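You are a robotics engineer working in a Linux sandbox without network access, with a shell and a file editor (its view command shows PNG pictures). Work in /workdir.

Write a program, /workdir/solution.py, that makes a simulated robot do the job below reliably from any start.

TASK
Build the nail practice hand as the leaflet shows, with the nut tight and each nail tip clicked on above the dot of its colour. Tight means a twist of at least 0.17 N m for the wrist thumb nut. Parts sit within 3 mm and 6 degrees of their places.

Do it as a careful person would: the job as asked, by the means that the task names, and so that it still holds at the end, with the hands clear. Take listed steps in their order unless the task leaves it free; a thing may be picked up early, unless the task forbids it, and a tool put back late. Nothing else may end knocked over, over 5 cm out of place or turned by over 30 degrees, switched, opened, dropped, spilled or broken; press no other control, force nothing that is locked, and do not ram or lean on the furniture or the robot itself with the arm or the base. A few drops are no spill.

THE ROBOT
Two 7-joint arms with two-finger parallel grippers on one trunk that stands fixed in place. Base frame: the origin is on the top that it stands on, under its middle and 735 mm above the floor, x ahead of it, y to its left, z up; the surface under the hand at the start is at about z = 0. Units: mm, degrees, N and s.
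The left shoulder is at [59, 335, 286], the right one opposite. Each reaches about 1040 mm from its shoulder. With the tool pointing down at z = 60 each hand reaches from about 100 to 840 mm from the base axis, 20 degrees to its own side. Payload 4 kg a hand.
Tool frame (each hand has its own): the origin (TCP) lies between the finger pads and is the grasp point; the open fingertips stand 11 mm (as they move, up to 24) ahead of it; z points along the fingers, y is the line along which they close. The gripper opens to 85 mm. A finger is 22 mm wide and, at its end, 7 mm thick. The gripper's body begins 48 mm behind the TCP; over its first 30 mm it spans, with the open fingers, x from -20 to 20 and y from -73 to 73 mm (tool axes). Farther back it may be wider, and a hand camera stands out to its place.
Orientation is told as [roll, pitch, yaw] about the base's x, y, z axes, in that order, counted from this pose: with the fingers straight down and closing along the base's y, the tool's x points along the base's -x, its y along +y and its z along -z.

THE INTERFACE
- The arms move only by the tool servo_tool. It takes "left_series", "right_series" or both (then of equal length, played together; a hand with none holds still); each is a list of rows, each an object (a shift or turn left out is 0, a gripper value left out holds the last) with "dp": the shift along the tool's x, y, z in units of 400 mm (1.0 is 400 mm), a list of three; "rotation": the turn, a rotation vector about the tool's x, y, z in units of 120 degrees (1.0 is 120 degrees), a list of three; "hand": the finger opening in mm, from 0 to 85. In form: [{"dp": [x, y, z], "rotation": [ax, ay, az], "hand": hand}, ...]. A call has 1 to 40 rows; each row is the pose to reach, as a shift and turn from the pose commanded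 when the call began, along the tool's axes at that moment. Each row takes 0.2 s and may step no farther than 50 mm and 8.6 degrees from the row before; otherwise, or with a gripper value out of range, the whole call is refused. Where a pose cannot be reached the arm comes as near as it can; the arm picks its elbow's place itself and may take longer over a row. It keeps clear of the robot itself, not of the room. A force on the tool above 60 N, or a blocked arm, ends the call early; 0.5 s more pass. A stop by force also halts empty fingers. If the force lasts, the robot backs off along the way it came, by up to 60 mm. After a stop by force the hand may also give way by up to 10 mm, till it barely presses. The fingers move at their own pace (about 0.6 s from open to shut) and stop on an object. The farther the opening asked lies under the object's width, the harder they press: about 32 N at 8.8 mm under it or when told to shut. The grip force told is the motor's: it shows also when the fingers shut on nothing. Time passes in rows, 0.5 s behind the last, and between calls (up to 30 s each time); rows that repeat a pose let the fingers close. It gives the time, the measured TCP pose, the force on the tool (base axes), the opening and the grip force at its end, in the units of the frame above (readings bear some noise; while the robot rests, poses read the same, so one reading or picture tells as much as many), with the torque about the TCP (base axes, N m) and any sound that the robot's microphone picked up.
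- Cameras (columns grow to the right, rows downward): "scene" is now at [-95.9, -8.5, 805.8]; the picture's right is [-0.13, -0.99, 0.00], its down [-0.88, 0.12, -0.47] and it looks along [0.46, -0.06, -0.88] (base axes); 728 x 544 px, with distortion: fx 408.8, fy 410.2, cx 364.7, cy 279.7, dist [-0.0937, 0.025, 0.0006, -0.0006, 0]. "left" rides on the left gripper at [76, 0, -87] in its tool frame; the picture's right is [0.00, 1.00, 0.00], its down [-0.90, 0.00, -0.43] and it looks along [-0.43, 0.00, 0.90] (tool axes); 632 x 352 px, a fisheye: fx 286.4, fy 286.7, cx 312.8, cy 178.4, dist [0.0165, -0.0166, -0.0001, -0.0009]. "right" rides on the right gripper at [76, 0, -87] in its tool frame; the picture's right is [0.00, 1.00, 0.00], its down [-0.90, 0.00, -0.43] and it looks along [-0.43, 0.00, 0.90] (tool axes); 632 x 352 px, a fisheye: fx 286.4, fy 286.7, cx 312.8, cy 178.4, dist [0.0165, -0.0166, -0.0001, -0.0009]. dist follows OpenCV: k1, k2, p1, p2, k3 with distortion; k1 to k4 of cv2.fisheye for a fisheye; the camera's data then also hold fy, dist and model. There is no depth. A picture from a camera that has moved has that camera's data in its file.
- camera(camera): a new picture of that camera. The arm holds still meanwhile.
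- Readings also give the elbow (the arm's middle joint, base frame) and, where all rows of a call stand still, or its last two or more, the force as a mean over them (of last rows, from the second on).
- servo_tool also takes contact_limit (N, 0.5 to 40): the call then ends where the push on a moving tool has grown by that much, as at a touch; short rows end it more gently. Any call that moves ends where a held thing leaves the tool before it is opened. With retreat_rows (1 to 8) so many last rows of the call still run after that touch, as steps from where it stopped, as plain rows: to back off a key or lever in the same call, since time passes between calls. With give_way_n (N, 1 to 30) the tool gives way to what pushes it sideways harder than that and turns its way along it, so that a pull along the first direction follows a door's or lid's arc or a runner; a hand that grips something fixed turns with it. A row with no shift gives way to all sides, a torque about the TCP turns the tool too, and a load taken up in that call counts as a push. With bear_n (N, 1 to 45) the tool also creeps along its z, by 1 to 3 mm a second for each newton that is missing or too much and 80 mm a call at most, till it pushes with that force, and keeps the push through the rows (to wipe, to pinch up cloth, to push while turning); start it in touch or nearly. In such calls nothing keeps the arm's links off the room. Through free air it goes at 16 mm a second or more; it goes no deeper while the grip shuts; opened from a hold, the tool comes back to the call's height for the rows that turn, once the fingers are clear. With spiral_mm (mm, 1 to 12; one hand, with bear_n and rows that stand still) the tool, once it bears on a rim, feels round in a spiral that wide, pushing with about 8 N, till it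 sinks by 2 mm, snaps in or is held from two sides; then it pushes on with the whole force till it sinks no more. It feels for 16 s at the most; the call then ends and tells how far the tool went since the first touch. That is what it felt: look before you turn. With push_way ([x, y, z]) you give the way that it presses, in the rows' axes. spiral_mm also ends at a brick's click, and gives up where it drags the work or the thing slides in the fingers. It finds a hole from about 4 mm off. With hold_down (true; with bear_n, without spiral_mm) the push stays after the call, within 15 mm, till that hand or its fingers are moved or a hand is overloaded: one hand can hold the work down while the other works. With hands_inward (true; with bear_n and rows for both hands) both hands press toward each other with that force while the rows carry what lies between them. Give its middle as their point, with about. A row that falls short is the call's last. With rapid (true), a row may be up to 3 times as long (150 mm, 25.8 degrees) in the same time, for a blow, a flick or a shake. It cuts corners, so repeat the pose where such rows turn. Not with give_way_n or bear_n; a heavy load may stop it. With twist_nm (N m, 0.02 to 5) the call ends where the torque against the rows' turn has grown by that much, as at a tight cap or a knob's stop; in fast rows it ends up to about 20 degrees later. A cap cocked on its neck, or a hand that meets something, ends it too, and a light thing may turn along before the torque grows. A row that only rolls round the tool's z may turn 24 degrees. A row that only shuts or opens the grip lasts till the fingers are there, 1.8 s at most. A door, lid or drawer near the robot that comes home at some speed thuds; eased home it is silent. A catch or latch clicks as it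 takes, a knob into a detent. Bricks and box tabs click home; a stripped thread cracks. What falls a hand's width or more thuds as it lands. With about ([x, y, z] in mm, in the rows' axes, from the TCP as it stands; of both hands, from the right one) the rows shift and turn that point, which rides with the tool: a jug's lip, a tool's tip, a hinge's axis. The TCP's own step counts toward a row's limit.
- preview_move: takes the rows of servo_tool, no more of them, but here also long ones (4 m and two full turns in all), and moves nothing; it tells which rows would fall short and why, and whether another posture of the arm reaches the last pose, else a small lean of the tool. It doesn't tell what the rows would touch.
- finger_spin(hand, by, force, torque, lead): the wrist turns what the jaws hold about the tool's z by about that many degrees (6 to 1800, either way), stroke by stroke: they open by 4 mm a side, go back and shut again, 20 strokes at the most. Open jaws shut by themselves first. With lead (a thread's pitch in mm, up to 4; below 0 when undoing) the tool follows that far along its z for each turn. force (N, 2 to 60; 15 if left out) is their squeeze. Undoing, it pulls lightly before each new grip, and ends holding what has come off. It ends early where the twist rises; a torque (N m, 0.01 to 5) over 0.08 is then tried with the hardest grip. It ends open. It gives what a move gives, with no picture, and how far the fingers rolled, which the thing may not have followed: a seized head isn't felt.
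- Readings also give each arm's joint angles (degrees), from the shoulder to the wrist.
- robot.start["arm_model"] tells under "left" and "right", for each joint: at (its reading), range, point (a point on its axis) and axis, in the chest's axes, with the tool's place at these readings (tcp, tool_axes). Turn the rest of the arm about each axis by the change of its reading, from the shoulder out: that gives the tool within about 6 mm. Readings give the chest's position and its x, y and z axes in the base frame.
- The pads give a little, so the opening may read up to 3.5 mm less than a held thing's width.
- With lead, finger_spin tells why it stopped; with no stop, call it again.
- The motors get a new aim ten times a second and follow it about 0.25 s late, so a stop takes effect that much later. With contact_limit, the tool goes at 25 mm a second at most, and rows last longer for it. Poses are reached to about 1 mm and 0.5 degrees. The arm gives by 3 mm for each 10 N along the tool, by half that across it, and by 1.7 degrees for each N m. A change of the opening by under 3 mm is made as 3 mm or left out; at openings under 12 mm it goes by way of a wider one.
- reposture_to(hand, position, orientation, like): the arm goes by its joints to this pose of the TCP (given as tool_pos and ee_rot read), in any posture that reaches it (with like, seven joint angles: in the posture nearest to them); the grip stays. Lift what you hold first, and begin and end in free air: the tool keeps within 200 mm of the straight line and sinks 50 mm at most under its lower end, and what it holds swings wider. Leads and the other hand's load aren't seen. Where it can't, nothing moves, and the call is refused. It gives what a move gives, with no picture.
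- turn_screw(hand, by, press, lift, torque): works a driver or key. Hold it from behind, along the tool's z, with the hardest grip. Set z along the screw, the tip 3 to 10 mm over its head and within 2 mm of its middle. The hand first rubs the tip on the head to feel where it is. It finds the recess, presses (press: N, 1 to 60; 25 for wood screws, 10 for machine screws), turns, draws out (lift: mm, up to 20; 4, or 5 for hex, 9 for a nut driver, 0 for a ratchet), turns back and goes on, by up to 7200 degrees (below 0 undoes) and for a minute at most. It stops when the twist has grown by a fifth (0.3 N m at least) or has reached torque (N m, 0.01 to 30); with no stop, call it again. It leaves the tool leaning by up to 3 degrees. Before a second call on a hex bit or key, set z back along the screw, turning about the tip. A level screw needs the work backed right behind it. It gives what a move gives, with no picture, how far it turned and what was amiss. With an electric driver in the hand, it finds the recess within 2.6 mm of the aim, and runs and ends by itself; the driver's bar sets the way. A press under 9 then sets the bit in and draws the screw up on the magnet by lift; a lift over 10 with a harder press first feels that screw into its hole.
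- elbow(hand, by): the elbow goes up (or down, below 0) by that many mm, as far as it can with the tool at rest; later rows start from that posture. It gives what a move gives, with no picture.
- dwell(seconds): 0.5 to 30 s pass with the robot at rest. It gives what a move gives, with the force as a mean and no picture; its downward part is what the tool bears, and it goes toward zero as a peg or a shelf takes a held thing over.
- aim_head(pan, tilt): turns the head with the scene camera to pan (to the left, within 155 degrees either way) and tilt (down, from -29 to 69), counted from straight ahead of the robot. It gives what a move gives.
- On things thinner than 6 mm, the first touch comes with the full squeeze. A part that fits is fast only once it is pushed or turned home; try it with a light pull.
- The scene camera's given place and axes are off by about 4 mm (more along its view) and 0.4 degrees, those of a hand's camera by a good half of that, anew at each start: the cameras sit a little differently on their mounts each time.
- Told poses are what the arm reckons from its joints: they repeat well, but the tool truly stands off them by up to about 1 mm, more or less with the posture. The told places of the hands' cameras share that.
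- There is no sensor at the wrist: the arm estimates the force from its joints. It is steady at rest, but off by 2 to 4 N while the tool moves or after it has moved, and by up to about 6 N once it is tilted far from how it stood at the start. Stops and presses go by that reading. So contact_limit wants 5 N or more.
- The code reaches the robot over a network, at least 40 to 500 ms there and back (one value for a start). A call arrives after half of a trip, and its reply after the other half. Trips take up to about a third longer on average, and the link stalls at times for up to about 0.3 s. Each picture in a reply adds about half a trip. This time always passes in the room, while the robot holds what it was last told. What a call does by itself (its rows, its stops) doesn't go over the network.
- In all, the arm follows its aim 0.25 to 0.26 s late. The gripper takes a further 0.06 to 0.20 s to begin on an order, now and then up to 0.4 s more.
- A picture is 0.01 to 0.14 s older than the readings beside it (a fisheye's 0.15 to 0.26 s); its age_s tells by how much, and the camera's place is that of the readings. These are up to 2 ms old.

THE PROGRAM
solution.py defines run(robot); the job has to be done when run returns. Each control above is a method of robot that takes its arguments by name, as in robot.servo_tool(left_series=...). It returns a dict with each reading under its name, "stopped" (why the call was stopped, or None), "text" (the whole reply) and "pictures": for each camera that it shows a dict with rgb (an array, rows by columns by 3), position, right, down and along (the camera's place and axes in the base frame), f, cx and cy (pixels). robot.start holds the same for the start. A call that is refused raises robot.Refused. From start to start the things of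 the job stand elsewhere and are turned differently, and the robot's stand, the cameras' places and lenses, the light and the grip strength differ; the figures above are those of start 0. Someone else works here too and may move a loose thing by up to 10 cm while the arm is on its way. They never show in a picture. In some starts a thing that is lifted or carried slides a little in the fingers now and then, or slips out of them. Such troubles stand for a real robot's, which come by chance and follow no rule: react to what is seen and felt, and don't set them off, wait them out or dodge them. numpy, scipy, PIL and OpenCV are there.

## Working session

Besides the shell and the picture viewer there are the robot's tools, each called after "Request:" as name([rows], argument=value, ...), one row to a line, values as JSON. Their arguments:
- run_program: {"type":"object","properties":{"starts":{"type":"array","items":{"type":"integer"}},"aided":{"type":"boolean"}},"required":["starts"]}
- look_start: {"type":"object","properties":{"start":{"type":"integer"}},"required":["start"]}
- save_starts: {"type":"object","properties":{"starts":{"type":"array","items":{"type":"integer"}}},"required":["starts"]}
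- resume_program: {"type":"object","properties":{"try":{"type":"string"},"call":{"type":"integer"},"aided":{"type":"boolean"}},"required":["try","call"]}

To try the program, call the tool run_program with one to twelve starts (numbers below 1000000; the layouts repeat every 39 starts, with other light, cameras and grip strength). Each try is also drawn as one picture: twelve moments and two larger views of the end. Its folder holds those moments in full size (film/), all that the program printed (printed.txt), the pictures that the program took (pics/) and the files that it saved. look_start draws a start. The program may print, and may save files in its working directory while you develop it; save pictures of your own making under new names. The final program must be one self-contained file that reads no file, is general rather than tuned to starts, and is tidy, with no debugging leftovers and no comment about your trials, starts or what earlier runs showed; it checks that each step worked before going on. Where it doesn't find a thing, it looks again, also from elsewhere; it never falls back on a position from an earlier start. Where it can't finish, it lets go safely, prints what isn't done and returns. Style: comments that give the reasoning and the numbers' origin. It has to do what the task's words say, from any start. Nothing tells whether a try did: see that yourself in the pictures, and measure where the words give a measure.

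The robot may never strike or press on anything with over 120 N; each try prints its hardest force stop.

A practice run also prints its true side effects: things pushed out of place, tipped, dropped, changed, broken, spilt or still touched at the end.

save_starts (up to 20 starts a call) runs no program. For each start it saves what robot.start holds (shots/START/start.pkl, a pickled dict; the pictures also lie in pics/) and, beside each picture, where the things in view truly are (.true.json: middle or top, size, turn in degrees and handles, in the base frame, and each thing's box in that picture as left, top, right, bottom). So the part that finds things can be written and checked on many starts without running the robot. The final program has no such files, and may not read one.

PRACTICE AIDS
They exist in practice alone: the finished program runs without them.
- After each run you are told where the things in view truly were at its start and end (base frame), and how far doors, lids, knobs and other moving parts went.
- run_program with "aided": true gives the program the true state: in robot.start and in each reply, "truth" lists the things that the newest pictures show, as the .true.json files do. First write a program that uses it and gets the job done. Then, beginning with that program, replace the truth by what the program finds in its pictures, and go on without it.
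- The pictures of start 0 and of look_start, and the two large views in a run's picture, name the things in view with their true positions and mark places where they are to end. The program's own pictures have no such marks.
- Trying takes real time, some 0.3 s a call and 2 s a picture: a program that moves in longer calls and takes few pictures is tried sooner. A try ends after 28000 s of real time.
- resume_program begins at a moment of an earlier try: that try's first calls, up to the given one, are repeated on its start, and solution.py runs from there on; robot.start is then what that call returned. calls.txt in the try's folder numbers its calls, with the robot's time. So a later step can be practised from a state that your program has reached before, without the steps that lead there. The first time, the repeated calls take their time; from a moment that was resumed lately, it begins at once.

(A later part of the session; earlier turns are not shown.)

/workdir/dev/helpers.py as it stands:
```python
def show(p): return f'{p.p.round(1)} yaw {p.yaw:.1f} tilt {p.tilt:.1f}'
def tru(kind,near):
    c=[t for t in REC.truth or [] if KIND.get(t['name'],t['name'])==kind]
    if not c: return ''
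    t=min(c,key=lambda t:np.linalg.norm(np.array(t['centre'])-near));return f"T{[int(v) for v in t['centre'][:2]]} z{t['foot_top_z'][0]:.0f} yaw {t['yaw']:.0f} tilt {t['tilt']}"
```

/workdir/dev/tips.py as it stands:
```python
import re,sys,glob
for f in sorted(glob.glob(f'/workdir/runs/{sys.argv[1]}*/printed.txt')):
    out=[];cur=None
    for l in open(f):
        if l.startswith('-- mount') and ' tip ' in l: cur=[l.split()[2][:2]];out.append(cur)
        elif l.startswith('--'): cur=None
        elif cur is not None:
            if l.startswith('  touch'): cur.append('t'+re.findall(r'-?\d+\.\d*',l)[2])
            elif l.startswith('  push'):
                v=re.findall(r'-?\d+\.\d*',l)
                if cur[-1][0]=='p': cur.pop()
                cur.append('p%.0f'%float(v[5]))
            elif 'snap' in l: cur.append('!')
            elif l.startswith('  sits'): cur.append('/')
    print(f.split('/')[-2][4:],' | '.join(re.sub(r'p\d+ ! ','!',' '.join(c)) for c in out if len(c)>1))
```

```bash
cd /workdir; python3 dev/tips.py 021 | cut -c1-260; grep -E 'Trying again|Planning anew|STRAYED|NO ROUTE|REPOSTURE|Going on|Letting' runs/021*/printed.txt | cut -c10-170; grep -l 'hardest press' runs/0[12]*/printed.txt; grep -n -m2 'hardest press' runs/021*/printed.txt
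```

```text
start11 re t1.8 t-0. ! p10 / | wh t1.9 t-0. !p16 / | pi t3.4 t1.7 p18 / / !p27 | pu t2.7 t1.1 !p18 / | te t3.3 t1.5 !p18 /
start12 re t2.3 t0.5 ! p9 / | wh t2.5 t1. !p17 / | pi t2.3 t0.5 p19 / / !p10 | pu t2.6 t1. p18 / / !p6 | te t2.2 t0.2 ! p11 /
start13 re t1.9 t0.2 ! p4 / | wh t2. t0.3 !p15 / | pi t2. t0.3 p18 / / !p9 | pu t2.5 t0.7 !p13 / | te t2.7 t1.1 !/
start15 re t2.9 t1.2 p18 / / / / / / / / / / /
start18 re t1.9 t0.3 p18 / / !p38 | wh t2.4 t0.9 !p17 / | pi t2.7 t1.3 p20 / / !p10 | pu / | pu t2.5 t2.4 t2.6 t2.5 t2.4 t2.2 t2.4 t2.3 t2.5 t2.4 t2.5 / | pu t1.7 t1.7 t1.8 t1.8 t1.8 t1.7 t1.7 t1.7 t1.6 t1.6 t1.6 / | pu t2.7 t2.7 t2.6 t2.4 t2.5 t2.4 t2.5 t2.6 
start19 re t1.8 t0.1 p18 / / !p8 | wh t3.1 t1.1 ! p13 / | pi t0.9 t0.7 t0.7 t0.2 t0.6 t2. t2.2 t0.3 t1.6 t2.1 t0.5 / | pi t2.6 t2.4 t2.5 t2.6 t2.4 t2.3 t2.2 t2.4 t2.2 t2.4 t2.2 / | pi t2.5 t0.7 !p15 / | pu t3.7 t2. !p17 / | te t3.3 t1.1 ! p12 /
start7 re t2.6 t0.8 ! p16 / | wh t2.5 t0.7 !p14 / | pi t1.7 t0.1 p20 / / !p34 | pu t1.8 t0.5 p19 / / !p15 | te t1.6 ! t0.6 /
start9 re t2.5 t0.8 ! p8 / | wh t2.2 t0.6 !p12 / | pi t2.4 t0.4 !p19 / | pu t2. t0.3 ! p10 / | te t2.3 t1. !p16 /
start15/printed.txt:STRAYED left [830.5  -7.5  92.3] [852.1  12.3  74.5] [  45.9   79.    78.5   42.9  103.3  -58.6 -175.3]
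start15/printed.txt:STRAYED left [831.8  -7.6  93.1] [852.1  12.3 109.5] [  46.8   83.4   92.    42.9   90.9  -63.9 -175.6]
start15/printed.txt:STRAYED left [831.8  -7.7  93.3] [830.7   4.6  74.5] [  46.8   83.4   91.9   43.    90.9  -63.9 -175.5]
start15/printed.txt:STRAYED left [830.9  -8.3  93.2] [830.7   4.6 109.5] [  47.3   83.4   91.8   43.9   90.6  -63.5 -175.6]
start15/printed.txt:STRAYED left [831.   -7.8  92.9] [809.4  -3.2  74.5] [  47.3   83.1   90.7   44.    91.6  -63.  -175.5]
start15/printed.txt:Trying again: the left arm finds no way to [809.  -3.  75.].
start15/printed.txt:REPOSTURE left [450.  554.9 429.6] [  -1.3   23.3   50.5   61.   161.9 -103.1  -74.8]
start15/printed.txt:REPOSTURE left [450.  555.7 430.5] [  -2.1   22.9   48.8   60.9  162.7 -102.9  -75.3]
start15/printed.txt:Planning anew: the red tip lies otherwise than planned for.
start15/printed.txt:Trying again: the red tip is not on its seat.
start15/printed.txt:Trying again: the red tip is not to be found.
start15/printed.txt:Trying again: the red tip is not on its seat.
start15/printed.txt:Trying again: the red tip is not on its seat.
start15/printed.txt:Trying again: the red tip is not on its seat.
start15/printed.txt:STRAYED left [654.9 154.6 285.2] [627.4 205.9 311.5] [ -15.3   78.2 -125.5   70.3  -86.6 -105.5  175.6]
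start15/printed.txt:STRAYED left [643.2 205.6 360.3] [507.9 485.2 412.3] [ -13.3   69.  -128.    57.3  -86.1 -117.3  175.2]
start15/printed.txt:Trying again: the left arm finds no way out.
start15/printed.txt:STRAYED left [636.8 214.5 371.8] [449.7 555.  430. ] [ -14.7   67.3 -127.1   57.2  -88.4 -117.3  174.9]
start15/printed.txt:STRAYED left [632.5 222.8 371.7] [449.7 555.  430. ] [ -15.9   67.5 -127.5   57.9  -89.3 -117.8  175.3]
start15/printed.txt:REPOSTURE left [631.2 222.7 380.8] [ -15.7   66.4 -127.5   57.2  -89.4 -118.   175. ]
start18/printed.txt:Trying again: the purple tip has slipped out of the jaws.
start18/printed.txt:Trying again: the purple tip finds no tenon, and may be the wrong way round.
start18/printed.txt:Trying again: the purple tip finds no tenon, and may be the wrong way round.
start18/printed.txt:Trying again: the purple tip finds no tenon, and may be the wrong way round.
start18/printed.txt:Letting go here: the purple tip has slipped out of the jaws.
start19/printed.txt:Planning anew: the red tip lies otherwise than planned for.
start19/printed.txt:Trying again: the pink tip finds no tenon, and may be the wrong way round.
start19/printed.txt:Trying again: the pink tip finds no tenon, and may be the wrong way round.
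start7/printed.txt:Planning anew: the teal tip lies otherwise than planned for.
start9/printed.txt:Planning anew: the white tip lies otherwise than planned for.
runs/021_start15/printed.txt
runs/021_start15/printed.txt:173:  [314] servo_tool the right upper arm leant on something, up to 35 N / hardest press of base, trunk or arm so far: 35 N
runs/021_start15/printed.txt:175:  [315] elbow the right upper arm leant on something, up to 36 N / hardest press of base, trunk or arm so far: 36 N
```

```bash
cd /workdir && awk '/^== red/{p=1} p' runs/021_start15/printed.txt | grep -v 'hardest press' | head -42 | cut -c1-200
```

```text
== red tip 451
-- mount red tip [('left', [86.0, 0.0])] None 451
  stock [('red tip', [389.0, 115.0], 0.97), ('teal tip', [311.0, 37.0], 0.93), ('pink tip', [238.0, 29.0], 0.89), ('purple tip', [119.0, 60.0], 0.86), ('white tip', [133.0, 108.0], 0.74)] dropped []
  ways 0.340 0.520
  located red tip [388.4 115.1   0.4] yaw 177.7 tilt 0.0 0.92 1.00 0.40 T[388, 115] z0 yaw 177 tilt 0
  colour {'red tip': 0.2, 'pink tip': 1.2}
Planning anew: the red tip lies otherwise than planned for.
-- mount red tip [('left', [-92.0, 0.0])] None 458
  stock [('red tip', [388.0, 115.0], 0.96)] dropped []
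  ways 0.732 0.398
  located red tip [388.2 114.9  -0.2] yaw 177.1 tilt 0.0 0.97 1.00 0.24 T[388, 115] z0 yaw 177 tilt 0
  colour {'red tip': 0.3, 'pink tip': 1.2}
  at grip [0.2 0.1 0.4 0.1 0.1 0.2] [ 1.4 -1.7  1.3]
  ground 0.7 [ 0.4 -1.2  5.6] -0.2
  gripped 14.0 41.9 [ 0.7 -0.9 -0.   0.   0.  -0.3] 0.96
  rest [550.7  50.5  -0.3] yaw 163.9 tilt 0.0 0.94 0.47 T[550, 51] z0 yaw 164 tilt 0
  base thumb [ 0.6 -1.   0.9  0.   0.   0.1] 0.91 0.50 T[495, 33] z26 yaw -140 tilt 0 [495.   33.2  26.6] yaw -140.1 tilt 0.0
  in hand [-0.5  0.  -0. ] [ 0.  -0.   0.1] 0.90 0.50 0.43 [478.   54.3  70. ] yaw -139.9 tilt 0.1 T[477, 55] z69 yaw -140 tilt 1
  in hand [-0.5  0.  -0. ] [ 0.  -0.1  0.4] 0.91 0.50 0.42 [478.   54.3  70. ] yaw -139.7 tilt 0.1 T[477, 55] z69 yaw -140 tilt 1
  touch [ 0.1 -0.1  2.9  0.3 -0.2  0.2] [-0.7  0.2  5.5] 0
  touch [ 0.5 -0.3  1.2  0.2 -0.2  0.2] [-0.8  1.3  4.1] 0
  push [477.9  53.6  63.5] [-1.3  0.3 13. ] 0
  push [478.2  53.5  63.5] [-1.9  0.3 16.3] 0
  push [478.4  53.3  63.5] [-2.6  0.8 18.4] 0
  rest [550.7  50.7  -0.9] yaw 163.8 tilt 0.0 0.91 0.44 T[550, 51] z0 yaw 164 tilt 0
  sits red tip [ 0.3 -0.6  0.2  0.  -0.   5.5] 0.93 0.88 T[477, 54] z38 yaw -131 tilt 0 wanted [477.2  55.1  35.6] yaw -140.3 tilt 0.0 True
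  rest [551.2  50.6  -0.4] yaw 164.0 tilt 0.0 0.93 0.45 T[550, 51] z0 yaw 164 tilt 0
  sits red tip [ 0.5 -1.1  2.1 -0.  -0.   7.2] 0.89 1.00 T[477, 54] z38 yaw -131 tilt 0 wanted [477.7  54.8  36.1] yaw -140.1 tilt 0.0 True
Trying again: the red tip is not on its seat.
survey 0.91 {'rest': ('[549.8  55.7   0. ] yaw 164.0 tilt 0.0', np.float64(0.79)), 'green tray': ('[876.6 -32.9  -0. ] yaw -0.8 tilt 0.0', np.float64(0.96)), 'grey tray': ('[237.4 -44.4  -0. ] yaw 177
  rest [550.9  51.   -0. ] yaw 163.9 tilt 0.0 0.94 0.66 T[550, 51] z0 yaw 164 tilt 0
  rest [550.7  50.5  -0. ] yaw 163.9 tilt 0.0 0.94 0.59 T[550, 51] z0 yaw 164 tilt 0
  sits red tip [ 0.6 -1.  -0.   0.   0.   6.1] 0.87 1.00 T[477, 54] z38 yaw -131 tilt 0 wanted [477.2  54.8  36.5] yaw -140.2 tilt 0.0 True
search ['red tip'] 250 [390. 120.   0.] 733
  stock [('teal tip', [311.0, 37.0], 0.94), ('purple tip', [117.0, 60.0], 0.91), ('pink tip', [237.0, 29.0], 0.87)] dropped []
search ['red tip'] 250 [270. 150.   0.] 636
  stock [('teal tip', [311.0, 37.0], 0.96), ('purple tip', [118.0, 59.0], 0.94), ('pink tip', [237.0, 29.0], 0.83)] dropped []
search ['red tip'] 250 [450. 240.   0.] 587
  stock [] dropped []
search ['red tip'] 250 [480. -60.   0.] 538
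  stock [('teal tip', [311.0, 38.0], 0.94)] dropped []
search ['red tip'] 250 [270. -90.   0.] 492
```

```bash
cd /workdir; wc -l src/*.py; ls runs | tail -12; cat mk.sh; cat build.sh
```

```text
    29 src/00_head.py
   123 src/10_geometry.py
   277 src/20_vision.py
   148 src/25_parts.py
   253 src/30_find.py
   324 src/40_arm.py
   172 src/50_cell.py
   146 src/55_look.py
   115 src/60_grips.py
   141 src/65_plan.py
   257 src/70_skills.py
   198 src/75_mount.py
   166 src/80_job.py
  2349 total
020_start4
020_start5
020_start6
020_start8
021_start11
021_start12
021_start13
021_start15
021_start18
021_start19
021_start7
021_start9
#!/bin/bash
cd /workdir; ./build.sh src/[0-8]*.py dev/helpers.py dev/wrap.py
#!/bin/bash
# ./build.sh file...  -> solution.py
cd /workdir; cat "$@" > solution.py; python3 -m py_compile solution.py && wc -l solution.py
```

```bash
cd /workdir; cat src/00_head.py src/40_arm.py
```

```text
"""Build the nail practice hand."""
import copy
import functools
import itertools
import re
from collections import Counter
from dataclasses import dataclass, field, replace

import cv2
import numpy as np
from scipy import ndimage
from scipy.optimize import least_squares
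from scipy.spatial import ConvexHull
from scipy.spatial.distance import cdist
from scipy.spatial.transform import Rotation


class Trouble(Exception):
    """A step did not work; the caller may look again and retry."""


class Lost(Trouble):
    """The rest is not to be found any more, so no move near the table is safe."""


class Outdated(Trouble):
    """A close look has shown that the plan no longer fits; nothing was touched."""


# --------------------------------------------------------------------------
# The arms: reach, clearance and moves
# --------------------------------------------------------------------------
SIDES = {"left": 1, "right": -1}
SHOULDER = np.array([60.0, 330.0, 285.7])  # the left one; these lengths are those of arm_model
UPPER_ARM, FOREARM, WRIST_TO_TCP = 420.8, 314.3, 309.5
JOINT_RANGE = np.array([175, 126, 175, 145, 175, 117, 175])
# Shoulder to wrist: the elbow's stops allow 243 to 735 mm; the rest is room for corrections.
NEAREST, FARTHEST = 256.0, 724.0
SWIVELS = np.arange(-45.0, 61.0, 7.5)  # of the elbow round the shoulder-wrist line, outward from on top
CAMERA_ON_TOOL = np.array([76.0, 0.0, -87.0])
JAW_WIDTH, JAW_THICK, WIDE_OPEN = 22.0, 7.0, 85.0
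SIDE_LIMIT = 790.0  # no part of an arm goes farther sideways: a wall may stand at the table's end
FURNITURE_TOP = 330.0  # a counter beside the table, with what stands on it
PARK_HEIGHT = 430.0
SWEEP_STEP = np.array([36.0, 4.0, 36.0, 7.0, 7.0, 7.0])  # about one row's worth of each number of `to_sweep`


def fingertip_reach(opening):
    """How far the fingertips stand ahead of the TCP (measured by touching the table)."""
    return np.interp(opening, [0, 15, 25, 40, 60, 74, 85], [24.0, 24.0, 23.6, 22.3, 18.5, 14.6, 10.6])


@functools.cache
def jaw_points(opening):
    """Points all over the lower parts of both jaws."""
    tip = fingertip_reach(opening)
    return np.array([(x, side * (opening / 2 + depth * (JAW_THICK + 0.15 * up + 0.8 * max(up - 39, 0))), tip - up)
                     for x in np.linspace(-JAW_WIDTH / 2, JAW_WIDTH / 2, 7) for side in (1, -1)
                     for depth in (0, 0.5, 1) for up in (0, 4, 9, 15, 22, 30, 39, 48, 57)])


def gripper_balls(opening):
    """Balls (x, y, z, radius) that cover the two jaws behind their pads, the gripper, its cameras and the wrist."""
    y = opening / 2 + 10
    return np.array([(0, y, -15, 17), (0, -y, -15, 17), (0, 50, -58, 25), (0, -50, -58, 25),
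                     (0, 46, -90, 24), (0, -46, -90, 24), (0, 0, -100, 42), (-38, 0, -140, 26),
                     (82, 0, -105, 27), (65, 25, -155, 35), (65, -25, -155, 35),
                     (0, 0, -170, 50), (0, 0, -235, 50), (0, 0, -300, 52)], float)


def shoulder_of(side):
    return SHOULDER * (1, SIDES[side], 1)


def wrist_of(tool):
    return tool.p - WRIST_TO_TCP * tool.R[:, 2]


def spin_of(side, tool):
    """How far the hand's camera is turned from pointing away from the shoulder; mostly the last joint's doing."""
    return wrap(tool.yaw + 180 - bearing(wrist_of(tool) - shoulder_of(side)))


def balls_gap(first, second):
    return (cdist(first[:, :3], second[:, :3]) - first[:, 3:] - second[:, 3]).min()


def best_posture(side, tool):
    """(discomfort, joint angles, elbow) of the easiest posture for a tool pose, or None.

    The links' small sideways offsets are left out, which is good to a degree or two.
    """
    sign, shoulder, wrist = SIDES[side], shoulder_of(side), wrist_of(tool)
    span = np.linalg.norm(wrist - shoulder)
    if not NEAREST <= span <= FARTHEST:
        return None
    axis = (wrist - shoulder) / span
    along = (UPPER_ARM ** 2 - FOREARM ** 2 + span ** 2) / (2 * span)
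    # An upper arm that passes the vertical leaves the shoulder's joints half a turn round.
    outward = np.degrees(np.arccos(axis[2]) - np.arccos(along / UPPER_ARM))
    if outward < 4:
        return None
    top = UP - axis[2] * axis
    top /= np.linalg.norm(top) + 1e-9
    swivel = np.radians(SWIVELS)[:, None]
    elbows = shoulder + along * axis + np.sqrt(UPPER_ARM ** 2 - along ** 2) * (
        np.cos(swivel) * top + np.sin(swivel) * sign * np.cross(top, axis))
    # Each pair of joints points the next link; the later links are then told in that link's axes.
    links = np.stack([elbows - shoulder, wrist - elbows, np.tile(tool.R[:, 2], (len(elbows), 1)),
                      np.tile(-tool.R[:, 0], (len(elbows), 1))])
    joints = []
    for k in range(3):
        x, y, z = links[..., 0], links[..., 1], links[..., 2]
        swing, bend = np.arctan2(y[k], x[k]), np.arctan2(np.hypot(x[k], y[k]), z[k])
        if k == 2:  # a nearly straight wrist bends the other way rather than swing half round
            other_way = (np.abs(swing) > np.pi / 2) & (bend < np.radians(45))
            swing, bend = np.where(other_way, swing - np.sign(swing) * np.pi, swing), np.where(other_way, -bend, bend)
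        x, y = np.cos(swing) * x + np.sin(swing) * y, np.cos(swing) * y - np.sin(swing) * x
        links = np.stack([np.cos(bend) * x - np.sin(bend) * z, y, np.cos(bend) * z + np.sin(bend) * x], -1)
        joints += [swing * (sign if k else -sign), bend]
    joints.append(sign * np.arctan2(links[3, :, 1], links[3, :, 0]))
    joints = np.degrees(joints).T
    room = JOINT_RANGE - np.abs(joints)
    cost = (np.abs(SWIVELS - 12) / 15 + np.maximum(25 - room[:, [0, 2, 4, 6]], 0).sum(1) / 5
            + np.maximum(10 - room[:, 5], 0) / 2 + np.maximum(15 - np.abs(joints[:, 5]), 0) / 8)
    cost[room[:, [0, 1, 2, 4, 5, 6]].min(1) < 4] = np.inf
    cost[np.abs(sign * joints[:, 6] + spin_of(side, tool)) > 180] = np.inf  # wound up by more than half a turn
    k = np.argmin(cost)
    if np.isinf(cost[k]):
        return None
    return cost[k] + (max(span - 690, 0) + max(290 - span, 0)) / 10 + max(14 - outward, 0) / 4, joints[k], elbows[k]


def to_sweep(side, tool, joints):
    """A pose as the wrist's radius, bearing and height round the shoulder, and the hand's roll, pitch and spin.

    Straight lines in these numbers keep the wrist within reach, and the last joint off its stops:
    it can't turn right round, so it tells which whole turn the spin is counted in.
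    """
    wrist = wrist_of(tool) - shoulder_of(side)
    roll, pitch, yaw = Rotation.from_matrix(tool.R @ FINGERS_DOWN).as_euler("xyz", degrees=True)
    spin = -SIDES[side] * joints[6]
    spin += wrap(yaw + 180 - bearing(wrist) - spin)
    return np.array([np.hypot(*wrist[:2]), bearing(wrist), wrist[2], roll, pitch, spin])


def from_sweep(side, place):
    radius, direction, height, roll, pitch, spin = place
    axes = Rotation.from_euler("xyz", (roll, pitch, direction + spin - 180), degrees=True).as_matrix() @ FINGERS_DOWN
    return Pose(shoulder_of(side) + radius * toward(direction) + height * UP + WRIST_TO_TCP * axes[:, 2], axes)


def connect(first, last, is_free):
    """Places from the first to the last with free legs between them, or None.

    Where the straight way is blocked, paths grow at random from both ends till two of them meet.
    """
    chance, paths = np.random.default_rng(0), ([[first]], [[last]])
    head, tail = [first], [last]
    for k in range(1500):
        if is_free(head[-1], tail[0]):
            places = head + tail
            for place in places[1:-1]:  # cut the corners that can be cut
                at = next(i for i, each in enumerate(places) if each is place)
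                if is_free(places[at - 1], places[at + 1]):
                    del places[at]
            return places
        own, others = paths[k % 2], paths[1 - k % 2]
        path = own[chance.integers(len(own))]
        place = path[-1] + SWEEP_STEP * (chance.normal(0, (2, 2, 2, 0.3, 1.5, 4)) + (0, 0, 1, 0, 0, 0))
        if is_free(path[-1], place) if own is paths[0] else is_free(place, path[-1]):
            own.append(path + [place])
            nearest = min(others, key=lambda other: np.linalg.norm((other[-1] - place) / SWEEP_STEP))
            head, tail = (own[-1], nearest[::-1]) if own is paths[0] else (nearest, own[-1][::-1])
    return None


class Arm:
    """One arm.

    Rows count from the commanded pose, which is never told, and each move ends some 0.25 mm off it
    at random. So `aim` keeps a reckoning of it that leans on the readings only bit by bit.
    """

    def __init__(self, cell, side):
        self.cell, self.robot, self.side = cell, cell.robot, side
        self.aim = self.pose
        self.mount = np.zeros(6)  # the hand camera's true place and turn against the told ones
        self.held, self.grip, self.taken_from = None, 0.0, None
        self.setbacks = []  # tool axes with which something has gone wrong, so that a retry prefers others
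        # High and out to its own side, it is clear of the other arm and of the head's view.
        place = shoulder_of(side) + 450 * toward(30 * SIDES[side])
        self.parking = tool_pose((*place[:2], PARK_HEIGHT), -60 * SIDES[side])
        self.parked_bulk = self.bulk(self.parking, best_posture(side, self.parking)[2], WIDE_OPEN)

    def reading(self, name):
        return np.array(self.cell.readings[f"{self.side}_{name}"], float)

    @property
    def pose(self):
        turn = Rotation.from_euler("xyz", self.reading("ee_rot"), degrees=True).as_matrix()
        return Pose(self.reading("tool_pos"), turn @ FINGERS_DOWN)

    @property
    def force(self):
        return self.reading("contact_force")

    @property
    def opening(self):
        return float(self.reading("opening"))

    def bulk(self, tool, elbow, opening):
        """Balls (x, y, z, radius) that cover the hand and then the arm's two long links."""
        hand, wrist, shoulder = gripper_balls(opening), wrist_of(tool), shoulder_of(self.side)
        links = [wrist + (elbow - wrist) * k / 4 for k in (1, 2, 3, 4)]
        links += [elbow + (shoulder - elbow) * k / 5 for k in (1, 2, 3)]
        return np.c_[np.vstack([tool.out(hand[:, :3]), links]), np.r_[hand[:, 3], [60.0] * len(links)]]

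    def discomfort(self, tool, opening=WIDE_OPEN, margin=8.0, beside=None):
        """How awkward a pose is; infinite where it is out of reach, or too near a thing or the other arm.

        That arm is taken to be parked, unless `beside` gives its bulk.
        """
        posture = best_posture(self.side, tool)
        if posture is None:
            return np.inf
        balls, shoulder = self.bulk(tool, posture[2], opening), shoulder_of(self.side)
        hand, body = balls[:-7], balls[2:]
        gap = min((self.cell.distance_to_room(balls[:, :3], self.side) - balls[:, 3]).min(),
                  (self.cell.distance_to_work(body[:, :3]) - body[:, 3]).min(),
                  (post_distance(hand[:, :3], shoulder[:2], 52.0, shoulder[2] + 50) - hand[:, 3]).min(),
                  balls_gap(balls, self.cell.other_than(self).parked_bulk if beside is None else beside))
        if gap < margin:
            return np.inf
        return posture[0] + max(30 - gap, 0) / 10 + 6 * sum(np.abs(tool.R - axes).max() < 0.1 for axes in self.setbacks)

    def rows(self, poses, opening=None):
        steps = [self.aim.inverse() * pose for pose in poses]
        return [{"dp": list(step.p / 400.0), **({} if opening is None else {"hand": float(opening)}),
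                 "rotation": list(Rotation.from_matrix(step.R).as_rotvec(degrees=True) / 120.0)} for step in steps]

    def follow(self, poses, opening=None, pressing=False, **options):
        """Go through the poses, one row each. Gives the reason for a stop, or None."""
        stopped = self.cell.call("servo_tool", **{f"{self.side}_series": self.rows(poses, opening)}, **options)["stopped"]
        off = poses[-1].step_to(self.pose)
        if stopped:
            self.aim = self.pose
        elif pressing:  # the arm gives way, so the reading says nothing of the aim
            self.aim = poses[-1]
        else:
            fell_short = np.linalg.norm(off[:3]) > 2.5 or np.linalg.norm(off[3:]) > 1.5
            self.aim = poses[-1].nudged(off if fell_short else 0.35 * off)
        if self.held and (self.opening < self.grip - 3 or "left the tool" in (stopped or "")):
            kind, self.held = self.held.kind, None
            self.cell.last_seen[kind] = self.pose.p
            raise Trouble(f"the {kind} has slipped out of the jaws")
        return stopped

    def line(self, goal, step=40.0, rest=0, **options):
        """A straight move in rows of at most `step` mm and 7 degrees, then `rest` rows of standing still."""
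        return self.follow(between(self.aim, goal, step, most=40 - rest) + [goal] * rest, **options)

    def command(self, name, **arguments):
        """Any other control that moves this arm."""
        reply = self.cell.call(name, hand=self.side, **arguments)
        self.aim = self.pose
        return reply

    def set_jaws(self, opening):
        if abs(self.opening - opening) > 1.5:
            self.follow([self.aim] * 3, opening=opening, pressing=True)

    def lowest(self, tool, *openings):
        """Height of the lowest point of the jaws and of what they hold."""
        points = [jaw_points(opening) for opening in openings]
        points += [self.held.pose.out(points_of(self.held.kind))] if self.held else []
        return tool.out(np.vstack(points))[:, 2].min()

    def route(self, goal, opening):
        """Rows that lead to the goal clear of everything; None if there are none."""
        start, posture, other = self.aim, best_posture(self.side, goal), self.cell.other_than(self)
        if posture is None:
            return None
        beside = None if other.is_parked else other.bulk(other.pose, other.reading("elbow"), other.opening)

        def leg(first, last):
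            if abs(last[5]) > max(abs(first[5]), 185):
                return None
            poses = []
            for place in np.linspace(first, last, int(np.linalg.norm((last - first) / SWEEP_STEP)) + 2):
                pose = from_sweep(self.side, place)
                pose = pose.raised(max(self.cell.passing_height(pose.p) - self.lowest(pose, opening, self.opening), 0))
                # The ends may be tight, but in between there is room for the arm's cutting of corners.
                margin = min(3 + 0.15 * min(np.linalg.norm(pose.p - end.p) for end in (start, goal)), 20)
                if poses and np.isinf(self.discomfort(pose, opening, margin, beside)):
                    return None
                poses.append(pose)
            return poses

        places = connect(to_sweep(self.side, start, self.reading("joint angles")), to_sweep(self.side, goal, posture[1]), leg)
        if places is None:
            return None
        corners = [start, *itertools.chain(*(leg(a, b) for a, b in zip(places, places[1:]))), goal]
        return [row for a, b in zip(corners, corners[1:]) for row in between(a, b, 42.0, 8.0)]

    def travel(self, goal, opening=None):
        """Go anywhere. Gives whether the arm got there."""
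        rows = self.route(goal, self.opening if opening is None else opening)
        if rows is None: print("NO ROUTE", self.side, self.pose.p, heading_and_lean(self.pose), goal.p, heading_and_lean(goal))  # DEV
        if rows is None:
            return False
        for k in range(0, len(rows), 16):  # in pieces, so that an arm which strays from the route goes no farther
            stopped = self.follow(rows[k:k + 16], opening=opening)
            if stopped:
                raise Trouble(f"the {self.side} arm was stopped on its way: {stopped}")
            if np.linalg.norm(self.pose.p - rows[k:k + 16][-1].p) > 15:
                print("STRAYED", self.side, self.pose.p, rows[k:k + 16][-1].p, self.reading("joint angles"))  # DEV
                return False
            self.raise_elbow()
        self.line(goal, rest=1)
        off = self.pose.step_to(goal)
        return np.linalg.norm(off[:3]) < 5 and np.linalg.norm(off[3:]) < 3

    def raise_elbow(self):
        """The elbow drifts round the shoulder-wrist line as the hand turns; bring it back on top."""
        shoulder = shoulder_of(self.side)
        axis = wrist_of(self.pose) - shoulder
        axis /= np.linalg.norm(axis)
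        out = self.reading("elbow") - shoulder
        out -= (out @ axis) * axis
        highest = np.linalg.norm(out) * np.hypot(axis[0], axis[1])
        if out[2] < np.cos(np.radians(50)) * highest and highest - out[2] > 40:
            print("elbow", self.side, self.reading("joint angles"))  # DEV
            self.command("elbow", by=0.95 * highest - out[2])
            print("  ->", self.reading("joint angles"))  # DEV

    @property
    def is_parked(self):
        return np.linalg.norm(self.pose.p - self.parking.p) < 20

    def park(self):
        if self.is_parked:
            return
        if not any(self.travel(self.parking) for _ in range(2)):
            self.line(self.pose.raised(max(PARK_HEIGHT - self.pose.p[2], 0)))
        joints = best_posture(self.side, self.parking)[1]
        if not self.is_parked or np.abs(self.reading("joint angles") - joints).max() > 120:
            # A move by the joints isn't checked against the room and may dip by 50 mm, so only up high.
            if self.pose.p[2] < FURNITURE_TOP + 50:
                raise Trouble(f"the {self.side} arm finds no way out")
            print("REPOSTURE", self.side, self.pose.p, self.reading("joint angles"))  # DEV
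            angles = Rotation.from_matrix(self.parking.R @ FINGERS_DOWN).as_euler("xyz", degrees=True)
            self.command("reposture_to", position=list(self.parking.p), orientation=list(angles), like=list(joints))
```

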